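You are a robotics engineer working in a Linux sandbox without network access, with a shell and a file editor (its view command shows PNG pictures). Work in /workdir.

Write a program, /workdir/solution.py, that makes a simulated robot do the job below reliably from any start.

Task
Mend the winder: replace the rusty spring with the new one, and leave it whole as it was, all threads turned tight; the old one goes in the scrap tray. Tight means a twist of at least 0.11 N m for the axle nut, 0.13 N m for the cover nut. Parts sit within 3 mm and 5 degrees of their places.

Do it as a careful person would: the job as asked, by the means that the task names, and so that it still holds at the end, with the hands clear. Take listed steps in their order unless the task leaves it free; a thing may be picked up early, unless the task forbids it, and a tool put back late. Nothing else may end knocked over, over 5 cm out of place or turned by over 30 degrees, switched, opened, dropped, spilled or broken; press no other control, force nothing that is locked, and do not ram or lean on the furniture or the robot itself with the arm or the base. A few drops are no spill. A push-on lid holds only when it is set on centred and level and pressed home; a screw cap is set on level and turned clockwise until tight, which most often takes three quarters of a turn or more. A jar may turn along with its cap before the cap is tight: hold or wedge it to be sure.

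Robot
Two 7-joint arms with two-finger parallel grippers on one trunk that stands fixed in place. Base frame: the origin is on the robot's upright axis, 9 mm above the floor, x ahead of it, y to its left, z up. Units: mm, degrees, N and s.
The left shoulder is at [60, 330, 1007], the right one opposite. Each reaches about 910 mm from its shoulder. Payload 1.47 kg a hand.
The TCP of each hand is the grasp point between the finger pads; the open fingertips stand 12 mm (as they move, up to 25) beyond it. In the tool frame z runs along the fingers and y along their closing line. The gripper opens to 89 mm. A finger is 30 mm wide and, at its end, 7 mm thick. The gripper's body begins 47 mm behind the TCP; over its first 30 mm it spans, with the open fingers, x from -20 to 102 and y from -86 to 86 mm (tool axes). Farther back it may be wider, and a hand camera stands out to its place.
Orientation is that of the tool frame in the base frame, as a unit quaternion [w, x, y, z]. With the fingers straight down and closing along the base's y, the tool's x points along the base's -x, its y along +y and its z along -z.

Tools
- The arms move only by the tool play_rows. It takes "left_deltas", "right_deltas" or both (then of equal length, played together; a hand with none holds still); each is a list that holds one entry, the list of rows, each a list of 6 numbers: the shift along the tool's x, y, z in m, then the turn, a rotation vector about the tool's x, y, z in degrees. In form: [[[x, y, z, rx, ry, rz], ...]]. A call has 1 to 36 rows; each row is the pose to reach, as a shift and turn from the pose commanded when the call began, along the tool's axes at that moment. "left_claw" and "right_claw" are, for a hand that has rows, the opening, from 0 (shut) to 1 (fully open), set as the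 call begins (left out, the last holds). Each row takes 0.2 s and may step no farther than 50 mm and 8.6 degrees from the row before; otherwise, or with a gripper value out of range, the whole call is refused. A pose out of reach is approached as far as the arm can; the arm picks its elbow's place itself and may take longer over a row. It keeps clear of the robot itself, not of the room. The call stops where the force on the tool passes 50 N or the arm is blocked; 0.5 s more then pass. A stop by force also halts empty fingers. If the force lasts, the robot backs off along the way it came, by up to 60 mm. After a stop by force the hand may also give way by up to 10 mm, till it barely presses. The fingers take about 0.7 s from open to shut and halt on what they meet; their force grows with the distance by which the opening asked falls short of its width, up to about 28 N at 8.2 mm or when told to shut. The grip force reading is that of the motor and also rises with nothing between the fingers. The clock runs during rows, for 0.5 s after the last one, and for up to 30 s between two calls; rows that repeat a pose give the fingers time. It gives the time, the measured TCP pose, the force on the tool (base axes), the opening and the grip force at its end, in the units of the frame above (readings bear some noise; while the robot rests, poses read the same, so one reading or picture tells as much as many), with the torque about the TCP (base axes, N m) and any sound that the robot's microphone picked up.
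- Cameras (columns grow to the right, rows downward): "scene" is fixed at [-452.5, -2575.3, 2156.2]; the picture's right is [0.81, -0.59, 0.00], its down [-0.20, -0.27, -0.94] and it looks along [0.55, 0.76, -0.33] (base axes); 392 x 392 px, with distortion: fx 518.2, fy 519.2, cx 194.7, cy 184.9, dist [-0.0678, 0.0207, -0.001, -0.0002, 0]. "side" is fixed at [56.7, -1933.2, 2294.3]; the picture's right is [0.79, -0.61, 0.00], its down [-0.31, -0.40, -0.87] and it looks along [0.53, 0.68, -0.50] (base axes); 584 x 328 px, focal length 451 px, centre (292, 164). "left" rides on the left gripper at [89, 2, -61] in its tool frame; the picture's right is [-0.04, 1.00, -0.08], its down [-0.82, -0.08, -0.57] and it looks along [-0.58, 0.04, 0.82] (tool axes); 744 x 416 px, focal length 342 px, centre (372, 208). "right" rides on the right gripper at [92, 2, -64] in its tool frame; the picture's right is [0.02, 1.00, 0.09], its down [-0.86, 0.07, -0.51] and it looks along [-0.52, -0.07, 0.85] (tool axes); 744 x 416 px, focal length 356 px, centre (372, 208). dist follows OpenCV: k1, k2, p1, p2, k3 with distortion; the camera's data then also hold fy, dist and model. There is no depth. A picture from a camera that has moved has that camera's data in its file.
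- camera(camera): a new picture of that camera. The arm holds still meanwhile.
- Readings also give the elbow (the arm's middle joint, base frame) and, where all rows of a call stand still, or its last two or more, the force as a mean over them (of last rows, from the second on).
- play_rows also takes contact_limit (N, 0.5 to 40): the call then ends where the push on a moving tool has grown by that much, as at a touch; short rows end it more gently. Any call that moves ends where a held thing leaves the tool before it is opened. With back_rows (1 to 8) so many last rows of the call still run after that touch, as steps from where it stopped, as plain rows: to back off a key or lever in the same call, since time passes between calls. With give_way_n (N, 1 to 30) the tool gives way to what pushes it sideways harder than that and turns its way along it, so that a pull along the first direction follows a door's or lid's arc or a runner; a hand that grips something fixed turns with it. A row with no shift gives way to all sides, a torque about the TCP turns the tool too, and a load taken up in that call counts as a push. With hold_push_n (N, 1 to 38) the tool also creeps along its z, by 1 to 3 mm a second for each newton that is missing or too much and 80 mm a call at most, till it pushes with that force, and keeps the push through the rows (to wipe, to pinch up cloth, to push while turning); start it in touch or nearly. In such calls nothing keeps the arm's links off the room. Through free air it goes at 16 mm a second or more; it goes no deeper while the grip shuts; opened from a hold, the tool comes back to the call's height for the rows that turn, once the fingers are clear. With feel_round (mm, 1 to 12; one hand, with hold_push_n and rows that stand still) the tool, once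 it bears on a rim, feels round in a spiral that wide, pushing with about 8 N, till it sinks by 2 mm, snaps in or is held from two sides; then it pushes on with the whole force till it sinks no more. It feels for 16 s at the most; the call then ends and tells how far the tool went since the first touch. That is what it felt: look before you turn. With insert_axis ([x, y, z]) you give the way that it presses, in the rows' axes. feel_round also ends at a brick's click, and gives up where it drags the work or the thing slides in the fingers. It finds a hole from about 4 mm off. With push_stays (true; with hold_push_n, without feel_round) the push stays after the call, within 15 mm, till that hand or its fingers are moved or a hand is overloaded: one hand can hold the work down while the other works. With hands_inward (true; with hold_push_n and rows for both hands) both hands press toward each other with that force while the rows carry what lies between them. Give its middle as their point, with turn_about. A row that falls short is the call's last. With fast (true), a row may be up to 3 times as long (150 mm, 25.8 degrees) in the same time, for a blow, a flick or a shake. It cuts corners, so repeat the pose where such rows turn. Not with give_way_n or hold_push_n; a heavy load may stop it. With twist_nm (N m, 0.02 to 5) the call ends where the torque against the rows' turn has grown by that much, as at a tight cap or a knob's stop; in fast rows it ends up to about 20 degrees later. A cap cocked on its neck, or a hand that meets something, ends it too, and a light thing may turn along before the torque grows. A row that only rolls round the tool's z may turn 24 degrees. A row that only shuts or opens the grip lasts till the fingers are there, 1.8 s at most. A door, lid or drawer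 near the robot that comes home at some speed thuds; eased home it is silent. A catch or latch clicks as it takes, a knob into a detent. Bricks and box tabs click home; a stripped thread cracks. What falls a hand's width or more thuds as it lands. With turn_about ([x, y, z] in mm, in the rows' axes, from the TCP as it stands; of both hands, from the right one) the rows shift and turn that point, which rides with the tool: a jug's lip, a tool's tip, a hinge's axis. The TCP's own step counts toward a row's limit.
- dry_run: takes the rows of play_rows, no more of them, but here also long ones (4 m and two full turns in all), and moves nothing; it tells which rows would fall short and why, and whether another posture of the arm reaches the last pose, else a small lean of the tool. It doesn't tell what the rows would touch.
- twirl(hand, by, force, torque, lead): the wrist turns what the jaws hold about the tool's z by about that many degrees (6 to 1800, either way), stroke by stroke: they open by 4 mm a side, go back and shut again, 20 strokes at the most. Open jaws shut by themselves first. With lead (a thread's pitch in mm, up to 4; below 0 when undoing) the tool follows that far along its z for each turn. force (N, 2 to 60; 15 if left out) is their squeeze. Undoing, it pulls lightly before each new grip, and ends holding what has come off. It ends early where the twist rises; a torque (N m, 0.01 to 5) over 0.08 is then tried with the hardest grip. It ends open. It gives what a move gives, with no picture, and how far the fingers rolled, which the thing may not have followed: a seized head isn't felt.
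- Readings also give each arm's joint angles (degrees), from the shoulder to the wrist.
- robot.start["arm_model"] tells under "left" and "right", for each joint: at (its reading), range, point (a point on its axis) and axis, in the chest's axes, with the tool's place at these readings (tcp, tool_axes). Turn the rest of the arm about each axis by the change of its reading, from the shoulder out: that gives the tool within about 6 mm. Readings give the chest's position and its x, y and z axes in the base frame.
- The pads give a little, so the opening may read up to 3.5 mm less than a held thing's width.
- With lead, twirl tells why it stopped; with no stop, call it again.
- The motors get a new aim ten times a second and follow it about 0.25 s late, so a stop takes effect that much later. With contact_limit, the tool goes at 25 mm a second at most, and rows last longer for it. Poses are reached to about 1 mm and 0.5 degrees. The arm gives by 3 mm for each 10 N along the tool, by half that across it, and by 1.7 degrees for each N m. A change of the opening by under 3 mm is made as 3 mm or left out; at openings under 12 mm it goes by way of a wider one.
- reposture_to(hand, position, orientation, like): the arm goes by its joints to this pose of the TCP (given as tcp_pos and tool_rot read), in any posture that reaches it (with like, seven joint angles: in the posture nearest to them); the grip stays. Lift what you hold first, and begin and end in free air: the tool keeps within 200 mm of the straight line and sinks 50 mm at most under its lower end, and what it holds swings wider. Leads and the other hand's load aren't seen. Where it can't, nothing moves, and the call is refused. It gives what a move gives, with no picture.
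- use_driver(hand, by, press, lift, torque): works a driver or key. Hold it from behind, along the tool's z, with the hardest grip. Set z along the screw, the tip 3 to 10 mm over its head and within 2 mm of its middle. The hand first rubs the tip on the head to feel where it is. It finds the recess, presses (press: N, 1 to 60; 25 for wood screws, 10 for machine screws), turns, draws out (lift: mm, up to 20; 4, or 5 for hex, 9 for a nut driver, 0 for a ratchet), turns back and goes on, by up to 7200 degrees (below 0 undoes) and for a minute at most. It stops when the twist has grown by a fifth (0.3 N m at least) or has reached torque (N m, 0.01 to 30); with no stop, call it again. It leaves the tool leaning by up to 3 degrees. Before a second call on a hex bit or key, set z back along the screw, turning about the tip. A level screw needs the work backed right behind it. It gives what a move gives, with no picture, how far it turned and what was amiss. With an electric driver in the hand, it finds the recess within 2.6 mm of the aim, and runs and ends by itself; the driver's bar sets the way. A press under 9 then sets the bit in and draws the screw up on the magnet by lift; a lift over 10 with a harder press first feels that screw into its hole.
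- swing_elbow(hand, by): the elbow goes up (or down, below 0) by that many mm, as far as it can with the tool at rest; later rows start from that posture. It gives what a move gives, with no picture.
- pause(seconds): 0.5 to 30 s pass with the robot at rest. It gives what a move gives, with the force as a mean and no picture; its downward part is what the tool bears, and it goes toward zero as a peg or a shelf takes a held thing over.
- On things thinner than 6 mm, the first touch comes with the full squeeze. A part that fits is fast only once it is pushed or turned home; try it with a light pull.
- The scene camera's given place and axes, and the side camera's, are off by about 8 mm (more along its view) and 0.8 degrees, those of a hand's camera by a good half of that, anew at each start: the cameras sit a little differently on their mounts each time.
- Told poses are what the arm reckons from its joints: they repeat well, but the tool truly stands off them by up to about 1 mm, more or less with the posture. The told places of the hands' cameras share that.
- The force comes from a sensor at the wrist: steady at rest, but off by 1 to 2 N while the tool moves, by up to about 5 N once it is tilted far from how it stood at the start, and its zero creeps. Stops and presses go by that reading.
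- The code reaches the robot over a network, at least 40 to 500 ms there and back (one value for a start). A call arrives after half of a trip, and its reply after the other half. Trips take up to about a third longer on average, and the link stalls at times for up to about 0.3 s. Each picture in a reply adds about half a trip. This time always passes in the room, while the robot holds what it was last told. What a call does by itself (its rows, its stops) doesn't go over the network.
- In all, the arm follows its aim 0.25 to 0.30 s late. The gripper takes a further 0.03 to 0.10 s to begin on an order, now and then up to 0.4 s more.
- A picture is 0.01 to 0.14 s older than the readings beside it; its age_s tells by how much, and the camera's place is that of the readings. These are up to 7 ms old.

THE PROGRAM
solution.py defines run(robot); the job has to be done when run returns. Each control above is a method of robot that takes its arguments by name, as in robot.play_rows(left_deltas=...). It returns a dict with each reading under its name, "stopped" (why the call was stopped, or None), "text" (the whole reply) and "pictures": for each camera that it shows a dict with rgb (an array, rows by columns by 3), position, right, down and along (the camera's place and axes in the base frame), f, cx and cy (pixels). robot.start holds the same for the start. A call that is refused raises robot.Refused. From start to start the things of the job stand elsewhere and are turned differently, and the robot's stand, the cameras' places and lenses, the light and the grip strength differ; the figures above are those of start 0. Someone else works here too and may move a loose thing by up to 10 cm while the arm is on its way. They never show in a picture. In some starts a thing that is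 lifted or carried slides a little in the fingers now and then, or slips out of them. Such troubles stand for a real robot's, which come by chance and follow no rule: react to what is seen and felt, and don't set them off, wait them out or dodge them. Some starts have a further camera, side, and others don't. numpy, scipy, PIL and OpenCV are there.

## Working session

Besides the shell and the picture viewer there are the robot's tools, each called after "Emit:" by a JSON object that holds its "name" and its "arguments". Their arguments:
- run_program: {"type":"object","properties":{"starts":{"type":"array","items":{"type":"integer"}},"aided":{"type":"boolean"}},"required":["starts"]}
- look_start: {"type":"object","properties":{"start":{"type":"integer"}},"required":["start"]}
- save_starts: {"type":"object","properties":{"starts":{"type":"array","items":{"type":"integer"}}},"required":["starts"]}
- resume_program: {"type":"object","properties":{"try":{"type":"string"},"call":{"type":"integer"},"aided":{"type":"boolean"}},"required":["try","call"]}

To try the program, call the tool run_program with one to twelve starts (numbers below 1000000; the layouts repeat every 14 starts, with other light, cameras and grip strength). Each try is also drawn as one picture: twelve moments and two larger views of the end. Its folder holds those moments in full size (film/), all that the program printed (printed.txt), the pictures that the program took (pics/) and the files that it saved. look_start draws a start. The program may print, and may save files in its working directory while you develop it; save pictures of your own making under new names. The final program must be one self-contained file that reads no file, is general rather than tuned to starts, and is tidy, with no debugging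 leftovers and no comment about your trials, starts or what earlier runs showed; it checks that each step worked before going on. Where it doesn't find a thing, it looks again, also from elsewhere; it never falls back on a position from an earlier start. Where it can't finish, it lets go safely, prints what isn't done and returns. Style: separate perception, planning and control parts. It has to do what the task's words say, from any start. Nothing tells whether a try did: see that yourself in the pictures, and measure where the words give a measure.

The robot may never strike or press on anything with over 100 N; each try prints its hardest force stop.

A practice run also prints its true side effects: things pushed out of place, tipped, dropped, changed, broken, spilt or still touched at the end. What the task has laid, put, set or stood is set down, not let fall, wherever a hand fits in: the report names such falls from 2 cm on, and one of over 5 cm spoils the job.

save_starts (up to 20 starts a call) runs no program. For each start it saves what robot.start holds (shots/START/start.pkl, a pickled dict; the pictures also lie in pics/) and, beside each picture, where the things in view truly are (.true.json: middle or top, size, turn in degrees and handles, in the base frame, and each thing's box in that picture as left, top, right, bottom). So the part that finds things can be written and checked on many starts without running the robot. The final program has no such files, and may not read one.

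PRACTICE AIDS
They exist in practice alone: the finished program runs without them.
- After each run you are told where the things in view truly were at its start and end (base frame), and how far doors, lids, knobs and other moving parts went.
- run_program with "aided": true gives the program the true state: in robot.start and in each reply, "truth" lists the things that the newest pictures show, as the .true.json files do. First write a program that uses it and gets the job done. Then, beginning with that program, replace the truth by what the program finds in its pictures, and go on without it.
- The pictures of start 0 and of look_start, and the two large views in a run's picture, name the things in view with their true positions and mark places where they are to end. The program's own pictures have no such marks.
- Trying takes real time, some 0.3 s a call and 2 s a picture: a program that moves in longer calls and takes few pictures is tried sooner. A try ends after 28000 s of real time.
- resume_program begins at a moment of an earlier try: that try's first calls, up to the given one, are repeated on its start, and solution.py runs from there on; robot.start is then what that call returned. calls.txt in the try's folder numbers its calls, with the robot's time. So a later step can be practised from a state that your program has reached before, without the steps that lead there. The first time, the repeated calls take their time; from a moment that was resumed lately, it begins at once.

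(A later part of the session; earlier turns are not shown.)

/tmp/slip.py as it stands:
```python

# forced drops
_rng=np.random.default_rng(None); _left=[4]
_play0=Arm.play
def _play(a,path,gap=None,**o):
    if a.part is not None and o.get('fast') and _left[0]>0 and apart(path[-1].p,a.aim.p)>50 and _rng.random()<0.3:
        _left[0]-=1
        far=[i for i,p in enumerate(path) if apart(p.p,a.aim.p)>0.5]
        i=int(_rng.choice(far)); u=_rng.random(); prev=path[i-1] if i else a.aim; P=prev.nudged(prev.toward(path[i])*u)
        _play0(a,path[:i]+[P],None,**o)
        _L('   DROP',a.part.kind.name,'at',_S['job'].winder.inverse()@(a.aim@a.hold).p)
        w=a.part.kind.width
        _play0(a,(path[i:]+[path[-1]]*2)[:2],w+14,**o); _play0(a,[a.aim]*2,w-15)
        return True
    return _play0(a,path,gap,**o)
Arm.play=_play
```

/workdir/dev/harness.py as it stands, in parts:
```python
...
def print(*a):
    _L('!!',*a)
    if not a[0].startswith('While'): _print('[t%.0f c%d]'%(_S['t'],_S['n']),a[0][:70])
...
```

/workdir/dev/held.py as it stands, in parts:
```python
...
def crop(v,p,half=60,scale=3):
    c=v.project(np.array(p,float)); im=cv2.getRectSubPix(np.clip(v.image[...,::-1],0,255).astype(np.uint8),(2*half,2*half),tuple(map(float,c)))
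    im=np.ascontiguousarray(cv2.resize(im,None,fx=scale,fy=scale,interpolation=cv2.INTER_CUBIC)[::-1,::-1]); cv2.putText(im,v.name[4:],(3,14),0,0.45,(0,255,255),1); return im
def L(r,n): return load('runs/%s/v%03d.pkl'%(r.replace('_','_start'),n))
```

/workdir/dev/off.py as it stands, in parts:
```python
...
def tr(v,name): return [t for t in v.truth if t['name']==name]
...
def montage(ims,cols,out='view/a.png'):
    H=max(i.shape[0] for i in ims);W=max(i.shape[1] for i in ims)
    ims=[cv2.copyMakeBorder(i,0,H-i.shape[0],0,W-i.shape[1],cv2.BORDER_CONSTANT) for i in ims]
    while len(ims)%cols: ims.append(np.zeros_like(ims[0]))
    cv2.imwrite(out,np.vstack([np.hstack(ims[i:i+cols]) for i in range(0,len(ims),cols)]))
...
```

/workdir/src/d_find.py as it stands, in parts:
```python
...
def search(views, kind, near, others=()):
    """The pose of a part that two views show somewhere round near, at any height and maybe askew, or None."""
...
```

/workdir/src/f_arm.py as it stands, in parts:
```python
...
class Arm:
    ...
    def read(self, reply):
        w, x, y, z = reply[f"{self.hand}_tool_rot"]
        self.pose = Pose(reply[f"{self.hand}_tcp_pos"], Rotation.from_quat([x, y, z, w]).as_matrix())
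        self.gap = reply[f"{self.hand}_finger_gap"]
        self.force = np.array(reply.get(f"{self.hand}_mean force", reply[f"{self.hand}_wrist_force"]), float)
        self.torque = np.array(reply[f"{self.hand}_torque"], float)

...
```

```bash
cd /workdir && cat dev/slip.py; cat dev/harness.py; cat dev/rs.py; cat dev/ed.py; cat dev/off.py; sed -n 1,40p dev/held.py
```

```text
# forced drops
_rng=np.random.default_rng(SEED); _left=[COUNT]
_play0=Arm.play
def _play(a,path,gap=None,**o):
    if a.part is not None and o.get('fast') and _left[0]>0 and apart(path[-1].p,a.aim.p)>50 and _rng.random()<PROB:
        _left[0]-=1
        far=[i for i,p in enumerate(path) if apart(p.p,a.aim.p)>0.5]
        i=int(_rng.choice(far)); u=_rng.random(); prev=path[i-1] if i else a.aim; P=prev.nudged(prev.toward(path[i])*u)
        _play0(a,path[:i]+[P],None,**o)
        _L('   DROP',a.part.kind.name,'at',_S['job'].winder.inverse()@(a.aim@a.hold).p)
        w=a.part.kind.width
        _play0(a,(path[i:]+[path[-1]]*2)[:2],w+14,**o); _play0(a,[a.aim]*2,w-15)
        return True
    return _play0(a,path,gap,**o)
Arm.play=_play


# ---------------- dev harness (not part of the final program) ----------------
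import pickle as _pk, sys as _sys, traceback as _tb, time as _time
_log=open('log.txt','w'); _S=dict(n=0,pic=0,t=0,truth=None,job=None)
np.set_printoptions(precision=1,suppress=True,linewidth=220)
_print=print
def _L(*a): _print(*a,file=_log,flush=True)
def print(*a):
    _L('!!',*a)
    if not a[0].startswith('While'): _print('[t%.0f c%d]'%(_S['t'],_S['n']),a[0][:70])
def _who():
    f=_sys._getframe(2); names=[]
    while f:
        if f.f_code.co_name not in ('run','mend','attempt','play','<genexpr>','<listcomp>','_run','w','travel','_look','call','_play','_att'): names.append(f.f_code.co_name)
        if f.f_code.co_name=='run': break
        f=f.f_back
    return '<'.join(names[:3])
class _Robot:
    def __init__(s,r): s.r=r; s.start=r.start; s.Refused=r.Refused
    def __getattr__(s,name):
        def call(**k):
            _S['n']+=1
            if _S['t']>1800 or _S['pic']>170: raise SystemError('too long')
            try: r=getattr(s.r,name)(**k)
            except Exception as e: _L(_S['n'],name,'EXC',e); raise
            if name=='camera': _S['truth']=r.get('truth'); _S['picture']=r['pictures'][k['camera']]; return r
            h=k.get('hand') or ('left' if 'left_deltas' in k else 'right'); _S['t']=r['t']
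            w,x,y,z=r[h+'_tool_rot']; P=Pose(r[h+'_tcp_pos'],Rotation.from_quat([x,y,z,w]).as_matrix())
            ex=' | '.join(l for l in r['text'].split('\n') if l and not l.startswith(('right_','chest','left_','t:','stopped in','left joints','right joints','head pan','stops so far')))
            _L(_S['n'],'t%.0f'%r['t'],h[0].upper(),_who(),P.p,'y%.1f l%.1f'%(P.yaw,P.lean),'g%.1f'%r[h+'_finger_gap'],'F',np.array(r.get(h+'_mean force',r[h+'_wrist_force'])),'Tz%.2f'%r[h+'_torque'][2],
               'J',[round(v) for v in r[h+'_joint angles']],('STOP '+r['stopped'].replace('stopped in row','').replace('(left hand)','').replace('(right hand)','')[:70]) if r['stopped'] else '',ex[:230])
            return r
        return call
_NAMES={'reel':'strap reel','cover':'winder cover'}
def _true(name,near):
    best=None
    for t in _S['truth'] or []:
        if t['name']==_NAMES.get(name,name):
            T=Pose.level([*t['centre'][:2],t['centre'][2]-t['size'][2]/2 ],t['yaw'])
            if name in('cover','winder housing'): T=T@Pose((-22,0,0))
            if best is None or apart(T.p,near)<apart(best[0].p,near): best=(T,t['tilt'])
    return best
def _err(tag,name,pose,near=None):
    t=_true(name,pose.p if pose is not None else near if near is not None else (0,0))
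    _L('   =',tag,name,None if pose is None else '%s y%.1f l%.1f'%(pose.p,pose.yaw,pose.lean),'' if t is None else ('true %s y%.0f tilt %s'%(t[0].p,t[0].yaw,t[1])+('' if pose is None else ' ERR %s'%(pose.p-t[0].p))))
_look0=Arm.look
def _look(s):
    v=_look0(s); _S['pic']+=1; p=dict(_S['picture']); p['jpg']=cv2.imencode('.jpg',p.pop('rgb'),[cv2.IMWRITE_JPEG_QUALITY,97,cv2.IMWRITE_JPEG_SAMPLING_FACTOR,cv2.IMWRITE_JPEG_SAMPLING_FACTOR_444])[1]
    j=_S['job']; who=_who()
    _pk.dump(dict(pic=p,tool=(v.tool.p,v.tool.R),gap=v.gap,mount=s.mount,truth=_S['truth'],who=who,step=_S.get('step'),hand=s.hand,call=_S['n'],part=s.part and s.part.kind.name,hold=s.hold and (s.hold.p,s.hold.R),winder=j.winder and (j.winder.p,j.winder.R)),open('v%03d.pkl'%_S['pic'],'wb'))
    hs=[t for t in _S['truth'] or [] if t['name']=='winder housing']
    _L(_S['n'],'PIC v%03d'%_S['pic'],who,*[('housing',t['centre'],t['yaw'],t['tilt']) for t in hs]); return v
Arm.look=_look
def _wrap(name,rep):
    f=globals()[name]
    def w(*a,**k):
        r=f(*a,**k); rep(r,*a); return r
    globals()[name]=w
_wrap('spot',lambda r,v,k,near,span,*a:_err('spot%d z%.0f'%(span,near[2]),k.name,r,near))
_wrap('search',lambda r,v,k,near,*a:_err('search',k.name,r,near.p))
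_wrap('plan_grip',lambda r,reach,*a:_L('   grip',reach.shoulder[1]>0 and 'L' or 'R',r and '%.0f y%.0f t%.0f'%(r.cost,r.yaw,r.tilt)))
_wrap('measure',lambda r,v,k,g,*a:_err('measure',k.name,r,g.p))
_wrap('measure_held',lambda r,v,k,e:(_err('held',k.name,r,e.p),_err('  expected',k.name,e)))
_wrap('measure_winder',lambda r,*a:_err('winder','winder housing',r))
_wrap('spot_tray',lambda r,*a:_err('tray','scrap tray',r))
_wrap('mount_from_fingers',lambda r,*a:_L('   mount',None if r is None else r.round(2).tolist()))
_wrap('mount_from_cover',lambda r,*a:(_L('   mount',r[0].round(2).tolist(),'support %.2f'%r[1].support),_err('calib','cover',r[1].pose)))
_wrap('measure_rise',lambda r,v,k,seat:_err('rise %s'%(r and round(r,1)),k.name,seat.raised(r or 0)))
_wrap('plan_spot',lambda r,*a:_L('   spot',a[2].name,r))
_RESUME=None
_d=lambda P:None if P is None else (P.p.tolist(),P.R.tolist())
_u=lambda d:None if d is None else Pose(d[0],np.array(d[1]))
def _state(j):
    if j.winder is None: return None
    return dict(k=_S['k'],n=_S['n'],main=j.main.hand,winder=_d(j.winder),level=j.level,tray=_d(j.tray),parts=[_d(p.pose) for p in j.stack+[j.old,j.new]],
        centre=j.board.centre.tolist(),bare=np.packbits(j.board.bare).tobytes(),arms=[dict(shoulder=a.reach.shoulder.tolist(),aim=_d(a.aim),lens=_d(a.lens),mount=a.mount.tolist(),gap=a.gap) for a in j.arms])
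def _restore(j,d):
    _S['n']=d['n']; j.main=[a for a in j.arms if a.hand==d['main']][0]; j.winder=_u(d['winder']); j.level=d['level']; j.tray=_u(d['tray'])
    for p,q in zip(j.stack+[j.old,j.new],d['parts']): p.pose=_u(q)
    b=j.board=BoardMap.__new__(BoardMap); b.centre=np.array(d['centre']); st=np.arange(-round(b.SPAN/b.CELL),round(b.SPAN/b.CELL)+1)*b.CELL; x,y=np.meshgrid(st,st); b.points=np.stack([x,y,0*x],-1)+b.centre
    b.bare=np.unpackbits(np.frombuffer(d['bare'],np.uint8))[:x.size].reshape(x.shape)>0
_init0=Arm.__init__
def _init(a,robot,hand):
    if not _RESUME: return _init0(a,robot,hand)
    d=_RESUME['arms'][hand=='right']; a.robot,a.hand=robot,hand; a.reach=Reach(np.array(d['shoulder'])); a.aim=a.pose=_u(d['aim']); a.lens=_u(d['lens']); a.mount=np.array(d['mount']); a.gap=d['gap']; a.part=a.hold=None; a.force=a.torque=np.zeros(3)
Arm.__init__=_init
_att0=Job.attempt
def _att(s,name,*a):
    _S['k']=_S.get('k',-1)+1
    if _RESUME:
        if _S['k']<_RESUME['k']: return
        if _S['k']>=_RESUME['k']+_RESUME['count']: return
        if _S['k']==_RESUME['k']: _restore(s,_RESUME)
    _pk.dump(_state(s),open('state%02d.pkl'%_S['k'],'wb'))
    _S['job']=s; _S['step']=name; _L('##',_S['k'],name,'call',_S['n'],'t',_S['t'],'cpu %.0f'%_time.process_time()); return _att0(s,name,*a)
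Job.attempt=_att
_run=run
def run(robot):
    try: _run(_Robot(robot))
    except Exception: _L(_tb.format_exc()); _print(_tb.format_exc()[-150:])
# usage: rs.py run_start k [count] -> builds solution.py that resumes at step k
import sys,pickle,os,zlib,base64
r=sys.argv[1].replace('_','_start'); d=pickle.load(open(f'/workdir/runs/{r}/state{int(sys.argv[2]):02d}.pkl','rb')); d['count']=int(sys.argv[3]) if len(sys.argv)>3 else 99
extra=open(sys.argv[4]).read() if len(sys.argv)>4 else ''
open('/tmp/rs.py','w').write('import zlib,base64\n_RESUME=_pk.loads(zlib.decompress(base64.b64decode(%r)))\n'%base64.b64encode(zlib.compress(pickle.dumps(d)))+extra)
os.system('sh /workdir/dev/build.sh /tmp/rs.py'); print('try',r,'call',d['n'])
def ed(f,*pairs):
    f='/workdir/'+f; s=open(f).read()
    for a,b in zip(pairs[::2],pairs[1::2]):
        assert s.count(a)==1,(f,s.count(a),a[:70]); s=s.replace(a,b)
    open(f,'w').write(s)
def edf(f,name,new):
    """replace a whole def (method or function)"""
    import re
    f='/workdir/'+f; s=open(f).read(); m=re.search(r'^( *)def %s\('%name,s,re.M); assert m,name
    ind=len(m.group(1)); rest=s[m.end():]; e=re.search(r'\n\n+(?= {0,%d}\S)|\n*\Z'%ind,rest)
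    new=new.strip('\n')
    s=s[:m.start()]+new+rest[e.start():] if new else s[:m.start()]+rest[e.end():]
    open(f,'w').write(s)
import sys,glob,pickle,os
os.chdir('/workdir')
for f in sorted(glob.glob('src/*.py')): exec(compile(open(f).read(),f,'exec'))
def quat_R(q): return Rotation.from_quat([q[1],q[2],q[3],q[0]]).as_matrix()
def start_view(s,h,mount=np.zeros(6)):
    st=pickle.load(open(f'shots/{s}/start.pkl','rb'))
    return View(st['pictures'][h],Pose(st[h+'_tcp_pos'],quat_R(st[h+'_tool_rot'])),st[h+'_finger_gap'],mount)
def old_view(f,gap=88.8,mount=np.zeros(6)):
    d=pickle.load(open(f,'rb')); s=int(f.split('start')[1].split('/')[0]); v0=start_view(s,'left')
    tool=camera_pose(d['pic'])@(v0.told.inverse()@v0.tool)
    v=View(d['pic'],tool,gap,mount); v.truth=d['truth']; v.rgb=d['pic']['rgb']; return v
def tr(v,name): return [t for t in v.truth if t['name']==name]
def tpose(t): return Pose.level([*t['centre'][:2],t['foot_top_z'][0]],t['yaw'])
def draw(v,items,scale=3,pad=25,gamma=True):
    P=np.vstack([v.project(p@o[:,:3]) for o,p in items]); H,W=v.image.shape[:2]
    x0,y0=np.clip(P.min(0)-pad,0,[W-10,H-10]).astype(int); x1,y1=np.clip(P.max(0)+pad,[x0+10,y0+10],[W,H]).astype(int)
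    im=np.clip(v.image[y0:y1,x0:x1,::-1],0,255).astype(np.uint8)
    if scale<0: scale=-scale/max(im.shape[:2])
    im=cv2.resize(np.ascontiguousarray(im),None,fx=scale,fy=scale,interpolation=cv2.INTER_CUBIC)
    for o,p in items:
        m=EdgeMatch(v,o,p,2); ok=np.zeros(len(o),bool); ok[m.found]=abs(m.misfit(v,o,p))<.9
        for q,a,b in zip(v.project(p@o[:,:3]),m.visible,ok):
            if a: cv2.circle(im,tuple(((q-[x0,y0]+.5)*scale).astype(int)),1,(0,200,0) if b else (0,0,255),-1)
    return np.ascontiguousarray(im[::-1,::-1])
def montage(ims,cols,out='view/a.png'):
    H=max(i.shape[0] for i in ims);W=max(i.shape[1] for i in ims)
    ims=[cv2.copyMakeBorder(i,0,H-i.shape[0],0,W-i.shape[1],cv2.BORDER_CONSTANT) for i in ims]
    while len(ims)%cols: ims.append(np.zeros_like(ims[0]))
    cv2.imwrite(out,np.vstack([np.hstack(ims[i:i+cols]) for i in range(0,len(ims),cols)]))
np.set_printoptions(precision=2,suppress=True,linewidth=200)
def load(f):
    d=pickle.load(open(f,'rb')); p=dict(d['pic']); p['rgb']=cv2.imdecode(p['jpg'],1)
    v=View(p,Pose(*d['tool']),d['gap'],np.zeros(6) if d['mount'] is None else d['mount']); v.truth=d['truth']; v.rgb=p['rgb']; v.d=d; v.name=f[5:-4]; return v
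def geo(views,T,fn,k0,sp,psp=[2,2,2,0,0,0],reaches=(5,3,2,2)):
    k0=np.array(k0,float)
    x,s,vis=fit_edges(lambda x:[(v,fn(*(k0+x[6:])),T.nudged(x[:6])) for v in views],[*psp,*sp],reaches)
    return x[:6],k0+x[6:],s,vis,[(fn(*(k0+x[6:])),T.nudged(x[:6]))]
def RG(r,z,n,sh=0,ft=0,c=(0,0)):
    o=ring(n,z,sh,ft); o[:,:2]=o[:,:2]*r/n+c; return o
def RQ(a,b,z,sh,A=75,B=54,c=5):
    o=rectangle(A,B,z,sh,0,c); o[:,0]*=a/A; o[:,1]*=b/B; return o
exec(open('dev/off.py').read())
KINDS={k.name:k for k in (COVER,COVER_NUT,AXLE_NUT,REEL,NEW_SPRING,RUSTY_SPRING)}
NAMES={'reel':'strap reel','cover':'winder cover'}
def pics(pat,who):
    for f in sorted(glob.glob('runs/'+pat+'/v*.pkl')):
        d=pickle.load(open(f,'rb'))
        if who in d['who']: yield load(f)
def truth(v,kind,near):
    ts=tr(v,NAMES.get(kind.name,kind.name))
    if not ts: return None,None
    t=min(ts,key=lambda t:apart(t['centre'],near))
    T=Pose.level([*t['centre'][:2],t['centre'][2]-t['size'][2]/2],t['yaw'])
    if kind is COVER: T=T@Pose((-22,0,0))
    return T,t['tilt']
def crop(v,p,half=60,scale=3):
    c=v.project(np.array(p,float)); im=cv2.getRectSubPix(np.clip(v.image[...,::-1],0,255).astype(np.uint8),(2*half,2*half),tuple(map(float,c)))
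    im=np.ascontiguousarray(cv2.resize(im,None,fx=scale,fy=scale,interpolation=cv2.INTER_CUBIC)[::-1,::-1]); cv2.putText(im,v.name[4:],(3,14),0,0.45,(0,255,255),1); return im
def L(r,n): return load('runs/%s/v%03d.pkl'%(r.replace('_','_start'),n))
```

```bash
cd /workdir && cat > /tmp/t.py <<'E'
exec(open('dev/held.py').read())
ims=[]
for r,ns,k in (('018_3',range(12,18),'cover nut'),('018_6',range(10,16),'cover nut'),('018_4',range(22,28),'axle nut'),('018_11',range(57,63),'axle nut')):
    for n in ns:
        v=L(r,n); ts=sorted(tr(v,k),key=lambda t:-t['tilt'])
        if ts:
            t=ts[0]; print(r,n,v.d['who'],t['centre'],t['tilt'],t['yaw'],t['size'])
            ims.append(crop(v,t['centre'],32,4))
montage(ims,6,'/tmp/m.png')
print(t)
E
python /tmp/t.py
```

```text
018_3 12 view_of<find<remove [754.0, 2.0, 762.0] 90 102.0 [20.0, 20.0, 12.0]
018_3 13 view_of<find<remove [754.0, 2.0, 762.0] 90 102.0 [20.0, 20.0, 12.0]
018_3 14 view_of<find<remove [754.0, 2.0, 762.0] 90 102.0 [20.0, 20.0, 12.0]
018_3 15 view_of<find<remove [754.0, 2.0, 762.0] 90 102.0 [20.0, 20.0, 12.0]
018_3 16 view_of<find<remove [754.0, 2.0, 762.0] 90 102.0 [20.0, 20.0, 12.0]
018_3 17 view_of<find<remove [754.0, 2.0, 762.0] 90 102.0 [20.0, 20.0, 12.0]
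018_6 10 view_of<find<remove [718.0, 243.0, 747.0] 90 -89.0 [20.0, 20.0, 12.0]
018_6 11 view_of<find<remove [718.0, 243.0, 747.0] 90 -89.0 [20.0, 20.0, 12.0]
018_6 12 view_of<find<remove [718.0, 243.0, 747.0] 90 -89.0 [20.0, 20.0, 12.0]
018_6 13 view_of<find<remove [718.0, 243.0, 747.0] 90 -89.0 [20.0, 20.0, 12.0]
018_6 14 view_of<find<remove [718.0, 243.0, 747.0] 90 -89.0 [20.0, 20.0, 12.0]
018_6 15 view_of<find<remove [718.0, 243.0, 747.0] 90 -89.0 [20.0, 20.0, 12.0]
018_4 22 view_of<find<remove [694.0, 61.0, 756.0] 64 8.0 [24.0, 24.0, 11.0]
018_4 23 view_of<find<remove [694.0, 61.0, 756.0] 64 8.0 [24.0, 24.0, 11.0]
018_4 24 view_of<find<remove [694.0, 61.0, 756.0] 64 8.0 [24.0, 24.0, 11.0]
018_4 25 view_of<find<remove [694.0, 61.0, 756.0] 64 8.0 [24.0, 24.0, 11.0]
018_4 26 view_of<find<remove [694.0, 61.0, 756.0] 64 8.0 [24.0, 24.0, 11.0]
018_4 27 view_of<find<remove [694.0, 61.0, 756.0] 64 8.0 [24.0, 24.0, 11.0]
018_11 57 view_of<find<install [656.0, 82.0, 757.0] 0 -68.0 [24.0, 24.0, 11.0]
018_11 58 view_of<find<install [656.0, 82.0, 757.0] 0 -68.0 [24.0, 24.0, 11.0]
018_11 59 straddle<pick<pick_loose [656.0, 82.0, 757.0] 0 -68.0 [24.0, 24.0, 11.0]
018_11 60 view_of<find<install [656.0, 82.0, 757.0] 0 -68.0 [24.0, 24.0, 11.0]
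018_11 61 view_of<find<install [656.0, 82.0, 757.0] 0 -68.0 [24.0, 24.0, 11.0]
018_11 62 straddle<pick<pick_loose [656.0, 82.0, 757.0] 0 -68.0 [24.0, 24.0, 11.0]
{'name': 'axle nut', 'centre': [656.0, 82.0, 757.0], 'size': [24.0, 24.0, 11.0], 'yaw': -68.0, 'tilt': 0, 'foot_top_z': [752.0, 763.0]}
```

View /tmp/m.png

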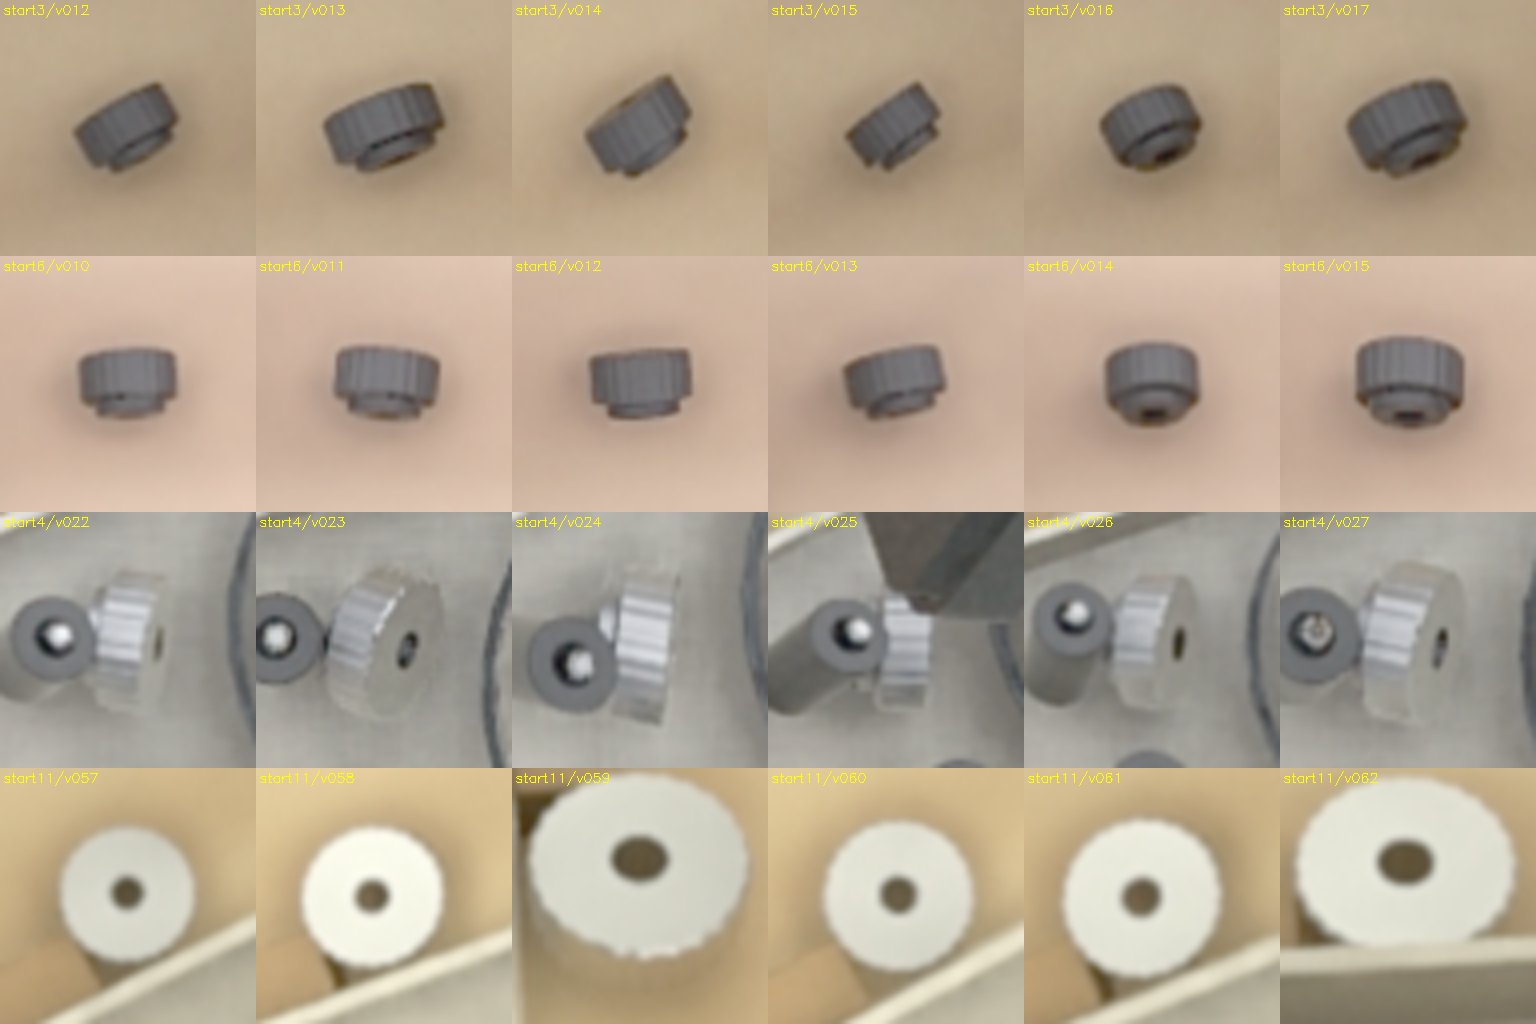

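```bash
cd /workdir && cat dev/lg.py; python dev/lg.py 018_5 466 478 330; grep -h "press<" runs/01[348]_*/log.txt | sed 's/.*J \[[^]]*\]//' | sed 's/[0-9.]\+/N/g' | cut -c1-200 | sort | uniq -c | sort -rn
```

```text
# usage: lg.py run_start from to [width]
import sys,re
r=sys.argv[1].replace('_','_start'); a,b=int(sys.argv[2]),int(sys.argv[3]); w=int(sys.argv[4]) if len(sys.argv)>4 else 170; n=0
for l in open(f'/workdir/runs/{r}/log.txt'):
    m=re.match(r'(\d+) ',l)
    if m: n=int(m.group(1))
    if a<=n<=b:
        l=re.sub(r' J \[[^\]]*\]','',l.rstrip()); l=re.sub(r' +',' ',l).replace('[ ','[').replace(' ]',']').replace("('housing', ",'(h ').replace(': the force on the tool changed by as much as','force')
        print(l[:w])
466 t892 L _play<move<go [684.4 184.6 834.] y0.5 l0.2 g18.5 F [-0.9 -0.2 0.2] Tz0.00
467 PIC v061 check_hold<put_on<install (h [730.0, 124.0, 776.0], -87.0, 0)
 = held cover nut [683.9 184.6 806.8] y-2.6 l0.3 true [685. 185. 808.] y-23 tilt 0 ERR [-1.1 -0.4 -1.2]
 = expected cover nut [683.8 184.5 807.4] y-2.6 l0.3 true [685. 185. 808.] y-23 tilt 0 ERR [-1.2 -0.5 -0.6]
 = winder winder housing [727.3 146.6 750.1] y-86.7 l0.0 true [728.8 146. 751.] y-87 tilt 0 ERR [-1.6 0.6 -0.9]
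468 t894 L _play<move<put_on [683. 184.4 829.5] y-0.0 l0.2 g18.5 F [-0.9 -0.3 0.] Tz0.01
469 t894 L _play<move<put_on [683.9 183.8 828.1] y0.0 l0.5 g18.5 F [-1.3 0. 0.] Tz0.00
470 t912 L _play<press<put_on [684.1 182. 820.5] y-0.2 l0.6 g18.5 F [-1.4 0.2 4.4] Tz0.01 the left tool went since the first touch: [0.2, -1.4, -0.2]
471 t914 L _play<grip<screw [684.2 182.1 820.6] y-0.2 l0.6 g26.8 F [-0.8 -0.2 0.1] Tz0.00
472 t915 L _play<move<screw [680.5 178.1 814.8] y-0.5 l0.3 g27.2 F [-0.5 1.9 2.6] Tz0.02
!! While trying to fit the cover nut: a move fell short.
473 t917 L _play<grip<free_hand [680.1 175.3 814.] y-0.6 l0.7 g36.0 F [-0.2 -0.5 2.7] Tz-0.03
474 t919 L _play<slide<free_hand [680. 176.4 840.5] y-0.5 l0.7 g36.4 F [-1.1 -0.1 0.1] Tz0.00
475 t921 L _play<move<go [641. 189. 914.8] y-13.1 l19.9 g88.4 F [-1. -0.1 -0.1] Tz0.01
476 PIC v062 view_of<find<install (h [730.0, 124.0, 776.0], -86.0, 0)
477 t923 L _play<move<go [640.9 259.8 914.9] y-6.2 l19.7 g88.4 F [-0.7 -0.1 0.4] Tz0.01
478 PIC v063 view_of<find<install (h [730.0, 124.0, 776.0], -86.0, 0)
 = search cover nut [685.1 182.8 793.6] y-87.8 l3.7 true [685. 183. 794.] y-23 tilt 0 ERR [0.1 -0.2 -0.4]
 = winder winder housing [727.7 145.9 749.9] y-86.1 l0.0 true [728.5 145.9 751.] y-86 tilt 0 ERR [-0.7 -0.1 -1.1]
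     11  STOP  N : it sank and bears again, or is held from two sides; the commanded the left tool went since the first touch: [-N, N, N]
     11  STOP  N : it sank and bears again, or is held from two sides; the commanded the left tool went since the first touch: [-N, N, -N]
      8   
      5  STOP  N : it sank and bears again, or is held from two sides; the commanded the left tool went since the first touch: [N, -N, N]
      4  STOP  N : it sank and bears again, or is held from two sides; the commanded the left tool went since the first touch: [N, N, -N]
      4   the left tool went since the first touch: [N, N, -N]
      4   the left tool went since the first touch: [-N, -N, -N]
      3  STOP  N : it sank and bears again, or is held from two sides; the commanded the left tool went since the first touch: [-N, -N, -N]
      2  STOP  N : it sank and bears again, or is held from two sides; the commanded the left tool went since the first touch: [N, N, N]
      2  STOP  N : it sank and bears again, or is held from two sides; the commanded the left tool went since the first touch: [N, -N, -N]
      2   the left tool went since the first touch: [N, -N, -N]
      2   the left tool went since the first touch: [-N, N, -N]
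      1  STOP  N : it sank and bears again, or is held from two sides; the commanded the left tool went since the first touch: [-N, -N, N]
```

```bash
cd /workdir && cat > /tmp/t.py <<'E'
import glob,re,numpy as np
np.set_printoptions(precision=1,suppress=True)
def P(l): return np.array(re.search(r'\[([^\]]*)\] y',l).group(1).split(),float)
def J(l): return re.search(r'J \[([^\]]*)\]',l).group(1)
for f in sorted(glob.glob('runs/01[2348]_*/log.txt')):
    Ls=[l for l in open(f) if re.match(r'\d+ t',l)]
    for i,l in enumerate(Ls[:-2]):
        if 'press<' in l and 'move<screw' in Ls[i+2]:
            d=P(Ls[i+2])-P(Ls[i-1])
            if 'STOP' not in l or np.hypot(*d[:2])>1.5: print(f[5:-8],l.split()[0],'STOP' in l,P(l)-P(Ls[i-1]),P(Ls[i+1])-P(l),d,J(Ls[i+1]),'->',J(Ls[i+2]))
E
python /tmp/t.py; grep -h "fell short" runs/01[2348]_*/log.txt | wc -l; sed -n '/^47[0-3] /p' runs/018_start5/calls.txt
```

```text
014_start1 288 False [ 0.8  0.6 -4.6] [-0.1 -0.1  0.1] [ -0.8   4.3 -12.5] 16, 60, 2, 48, -1, 72, 17 -> 17, 59, 2, 52, -2, 70, 18
014_start12 271 True [ 2.  -0.7 -5.1] [-0.4 -0.1 -0.3] [ -0.8  -1.3 -11.5] 15, 59, 3, 50, -2, 71, 17 -> 15, 58, 3, 52, -2, 70, 17
014_start12 338 False [ 1.4  0.2 -6.1] [-0.1 -0.1  0.1] [  2.9   3.3 -12.5] 17, 52, 6, 71, -9, 31, 6 -> 17, 53, 6, 71, -9, 32, 5
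014_start14 417 False [ 0.2 -0.6 -7.6] [0.  0.  0.2] [ -1.6  -2.4 -12.9] 11, 46, 3, 76, -2, 59, 14 -> 11, 45, 3, 79, -2, 56, 14
014_start2 389 True [ 0.5  1.5 -6.7] [0. 0. 0.] [ -2.1   3.  -10.3] 19, 57, 6, 60, -10, 46, 6 -> 16, 52, 7, 75, -10, 29, 5
014_start5 263 True [-0.9  0.8 -5.4] [0.  0.  0.1] [ -0.8   1.3 -11.8] 13, 56, 4, 56, -2, 68, 15 -> 14, 56, 3, 57, -3, 67, 16
014_start5 575 False [-0.9 -0.5 -6.6] [0. 0. 0.] [ -2.4  -3.  -13.6] 16, 44, -5, 78, 5, 60, 12 -> 17, 43, -5, 81, 4, 56, 11
018_start0 370 False [ 0.7  1.  -6.8] [0.  0.1 0.1] [ -2.7  -2.6 -12.2] 15, 53, 7, 73, -8, 29, 2 -> 17, 54, 5, 73, -8, 28, 5
018_start1 505 False [ 0.4  0.3 -7.4] [ 0.1 -0.1  0.1] [ -2.1   1.8 -14.3] 14, 45, 2, 76, -1, 59, 16 -> 14, 45, 2, 77, -2, 58, 16
018_start17 450 True [-1.4  0.1 -7.4] [0. 0. 0.] [ -1.7   0.3 -12.1] 10, 43, 1, 80, 0, 57, 11 -> 10, 44, 1, 78, 0, 58, 11
018_start18 330 False [-0.8 -0.2 -4.4] [ 0.  -0.1  0. ] [  1.6   4.1 -12.8] 17, 56, 1, 57, 0, 67, 17 -> 17, 57, 1, 57, -1, 66, 18
018_start18 711 False [-1.4 -1.2 -7.6] [0.  0.1 0. ] [ -4.2  -4.5 -14.2] 13, 43, 4, 80, -4, 56, 16 -> 13, 44, 4, 81, -3, 56, 17
018_start24 316 True [-0.9  0.2 -4.3] [0. 0. 0.] [-2.3  0.1 -9.7] 15, 56, 2, 58, -2, 64, 17 -> 15, 57, 2, 57, -2, 66, 17
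018_start24 451 False [-0.1 -1.8 -6.6] [0.  0.1 0. ] [ -0.9  -5.4 -12.8] 13, 45, 1, 79, -2, 55, 14 -> 13, 46, 1, 78, -1, 56, 14
018_start5 470 False [ 0.2 -1.8 -7.6] [0.1 0.1 0.1] [ -3.4  -5.7 -13.3] 11, 42, 4, 81, -4, 56, 15 -> 11, 42, 4, 82, -3, 56, 15
7
470 912.3 s play_rows
471 914.2 s play_rows
472 915.3 s play_rows
473 916.8 s play_rows
```

```bash
cd /workdir && python dev/lg.py 018_18 709 724 120; python dev/lg.py 018_24 450 458 120;  grep -B3 "fell short" runs/01[2348]_*/log.txt | sed 's/ J \[[^]]*\]//; s/  */ /g; s/runs.//; s/.log.txt//' | grep -v "^--" | cut -c1-150
```

```text
709 t1167 L _play<move<put_on [679.7 159.9 821.1] y-0.2 l0.1 g19.7 F [-0.9 0.4 -0.3] Tz0.00
710 t1168 L _play<move<put_on [680.8 159.1 819.2] y0.3 l0.0 g19.7 F [-0.6 0.6 0.] Tz0.00
711 t1186 L _play<press<put_on [679.4 157.9 811.6] y-1.7 l0.2 g19.7 F [-1.1 -0. 4.] Tz0.01 the left tool went since the 
712 t1188 L _play<grip<screw [679.4 158. 811.6] y-1.7 l0.3 g26.7 F [-0.9 0.2 -0.2] Tz0.00
713 t1189 L _play<move<screw [676.6 154.6 805.] y-0.3 l0.3 g26.7 F [-2.1 1.3 1.8] Tz0.02
714 t1191 L _play<swing<screw [678.7 157. 805.] y150.0 l0.5 g26.7 F [-1.2 0.1 0.1] Tz0.00
715 t1193 L _play<swing<screw [679.3 157.9 805.1] y65.7 l0.1 g19.7 F [-1.5 2.4 -0.1] Tz-0.03 STOP 6 : the torque grew by
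716 t1195 L _play<grip<tighten [679.3 157.9 805.1] y65.9 l0.1 g26.5 F [-1.3 0.5 -0.2] Tz0.00
717 t1196 L _play<swing<tighten [678.6 157.5 805.2] y27.1 l0.2 g26.5 F [-1.2 0.2 0.1] Tz0.00
718 t1197 L _play<move<tighten [679.3 159. 806.1] y27.3 l0.2 g26.5 F [-1.1 0.2 -0.1] Tz0.00
719 t1198 L _play<grip<tighten [679.2 158.9 806.2] y27.3 l0.2 g26.5 F [-1. 0.3 -0.1] Tz0.00
720 t1199 L _play<grip<close_on [679.2 158.9 806.2] y27.3 l0.2 g26.5 F [-1. 0.3 -0.1] Tz0.00
721 t1201 L _play<grip<close_on [679.4 158.9 806.3] y27.3 l0.2 g19.2 F [-0.6 0.2 0.] Tz0.00
722 t1202 L _play<tighten<screw [679.4 158.9 806.3] y24.6 l0.2 g19.2 F [-1. 0.1 -0.3] Tz0.00
723 t1203 L _play<tighten<screw [679.4 158.9 806.3] y21.2 l0.3 g19.2 F [-1.2 0.1 -0.2] Tz0.01
724 t1204 L _play<tighten<screw [679.4 158.9 806.3] y18.4 l0.3 g19.2 F [-1.2 0.5 -0.1] Tz0.00
450 t839 L _play<move<put_on [692.1 183.4 812.4] y-0.0 l0.3 g20.1 F [-0.2 -0.3 0.2] Tz0.00
451 t857 L _play<press<put_on [692. 181.6 805.8] y-0.1 l1.0 g20.1 F [-0.5 -0.1 4.7] Tz-0.01 the left tool went since the
452 t859 L _play<grip<screw [692. 181.7 805.8] y-0.1 l0.9 g26.9 F [-0.2 -0.2 -0.1] Tz-0.01
453 t860 L _play<move<screw [691.2 178. 799.6] y0.0 l0.1 g27.2 F [-1.3 0.7 3.] Tz-0.02
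454 t862 L _play<swing<screw [691.9 181.2 799.7] y150.0 l0.2 g26.9 F [-0.6 -0.6 2.4] Tz-0.02
455 t864 L _play<swing<screw [691.8 181.1 799.9] y122.4 l0.0 g19.0 F [-0.2 0. 1.] Tz-0.01 STOP 4 : the torque grew by th
456 t865 L _play<grip<tighten [691.9 181.1 799.9] y122.4 l0.0 g26.9 F [-0.3 -0.3 0.3] Tz-0.01
457 t867 L _play<swing<tighten [688.7 182.7 799.9] y26.6 l0.3 g26.9 F [0. -0.4 -0.2] Tz0.00
458 t868 L _play<move<tighten [691.6 184.2 800.8] y26.9 l0.2 g26.9 F [0. -0.4 -0.4] Tz-0.01
018_start4-212 PIC v037 straddle<pick<pick_loose ('housing', [720.0, 96.0, 766.0], -90.0, 0)
018_start4- = measure axle nut [693.2 57.4 753.6] y125.4 l57.6 true [694. 61. 750.5] y8 tilt 64 ERR [-0.8 -3.6 3.1]
018_start4-213 t399 L _play<move<straddle [701.4 78.6 803.5] y41.6 l25.3 g32.9 F [-5.5 -0.2 10.3] Tz0.11 
018_start4:!! While trying to take off the axle nut: a move fell short.
018_start4-214 t401 L _play<grip<free_hand [701.6 78.2 804.6] y41.6 l25.3 g42.3 F [ 0.4 -1. 2.5] Tz-0.02 
018_start4-215 t402 L _play<slide<free_hand [701. 80.7 820.5] y41.8 l25.3 g42.0 F [ 0. -0.3 -0.2] Tz0.00 
018_start4-216 t405 L _play<move<go [678.2 61. 883. ] y-23.3 l19.9 g88.9 F [-0.3 -0.1 -0.6] Tz0.02 
018_start4:!! While trying to take off the axle nut: a move fell short.
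018_start4-236 PIC v046 straddle<pick<pick_loose ('housing', [720.0, 96.0, 766.0], -90.0, 0)
018_start4- = measure axle nut [693.2 58.2 753.3] y143.0 l57.7 true [694. 61. 750.5] y8 tilt 64 ERR [-0.8 -2.8 2.8]
018_start4-237 t432 L _play<move<straddle [702. 77.6 804.5] y41.2 l25.1 g32.5 F [-5.2 -0.8 12.4] Tz0.07 
018_start4:!! While trying to take off the axle nut: a move fell short.
018_start4-238 t434 L _play<grip<free_hand [702.2 77. 805.5] y41.3 l25.0 g41.6 F [ 0.3 -0.7 2.4] Tz0.00 
018_start4-239 t435 L _play<slide<free_hand [702.3 80.7 818.9] y41.4 l25.0 g41.6 F [ 0. -0.5 0. ] Tz0.00 
018_start4-240 t438 L _play<move<go [678.3 62.9 880.9] y-23.1 l19.7 g88.9 F [ 0.4 -0.3 -0.2] Tz0.02 
018_start4:!! While trying to take off the axle nut: a move fell short.
018_start4-266 PIC v058 straddle<pick<pick_loose ('housing', [720.0, 96.0, 766.0], -90.0, 0)
018_start4- = measure axle nut [693.8 58.9 753.5] y147.9 l54.6 true [694. 61. 750.5] y8 tilt 64 ERR [-0.2 -2.1 3. ]
018_start4-267 t475 L _play<move<straddle [700.8 76.8 804.1] y42.5 l18.3 g32.5 F [-4.6 -0.6 8.4] Tz0.13 
018_start4:!! While trying to take off the axle nut: a move fell short.
018_start4-269 t479 L _play<slide<free_hand [700.8 80.2 822.3] y42.6 l18.2 g42.0 F [-0.2 -0.2 0. ] Tz0.01 
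018_start4-!! Stopping: could not take off the axle nut.
018_start4-270 t482 L _play<move<rest [619.4 332.5 971.5] y0.2 l0.4 g88.9 F [-0.1 -0.4 -0.5] Tz0.01 
018_start4:!! The left arm did not get back to rest: a move fell short.
018_start5-470 t912 L _play<press<put_on [684.1 182. 820.5] y-0.2 l0.6 g18.5 F [-1.4 0.2 4.4] Tz0.01 the left tool went since the first touch: [0.2, -
018_start5-471 t914 L _play<grip<screw [684.2 182.1 820.6] y-0.2 l0.6 g26.8 F [-0.8 -0.2 0.1] Tz0.00 
018_start5-472 t915 L _play<move<screw [680.5 178.1 814.8] y-0.5 l0.3 g27.2 F [-0.5 1.9 2.6] Tz0.02 
018_start5:!! While trying to fit the cover nut: a move fell short.
```

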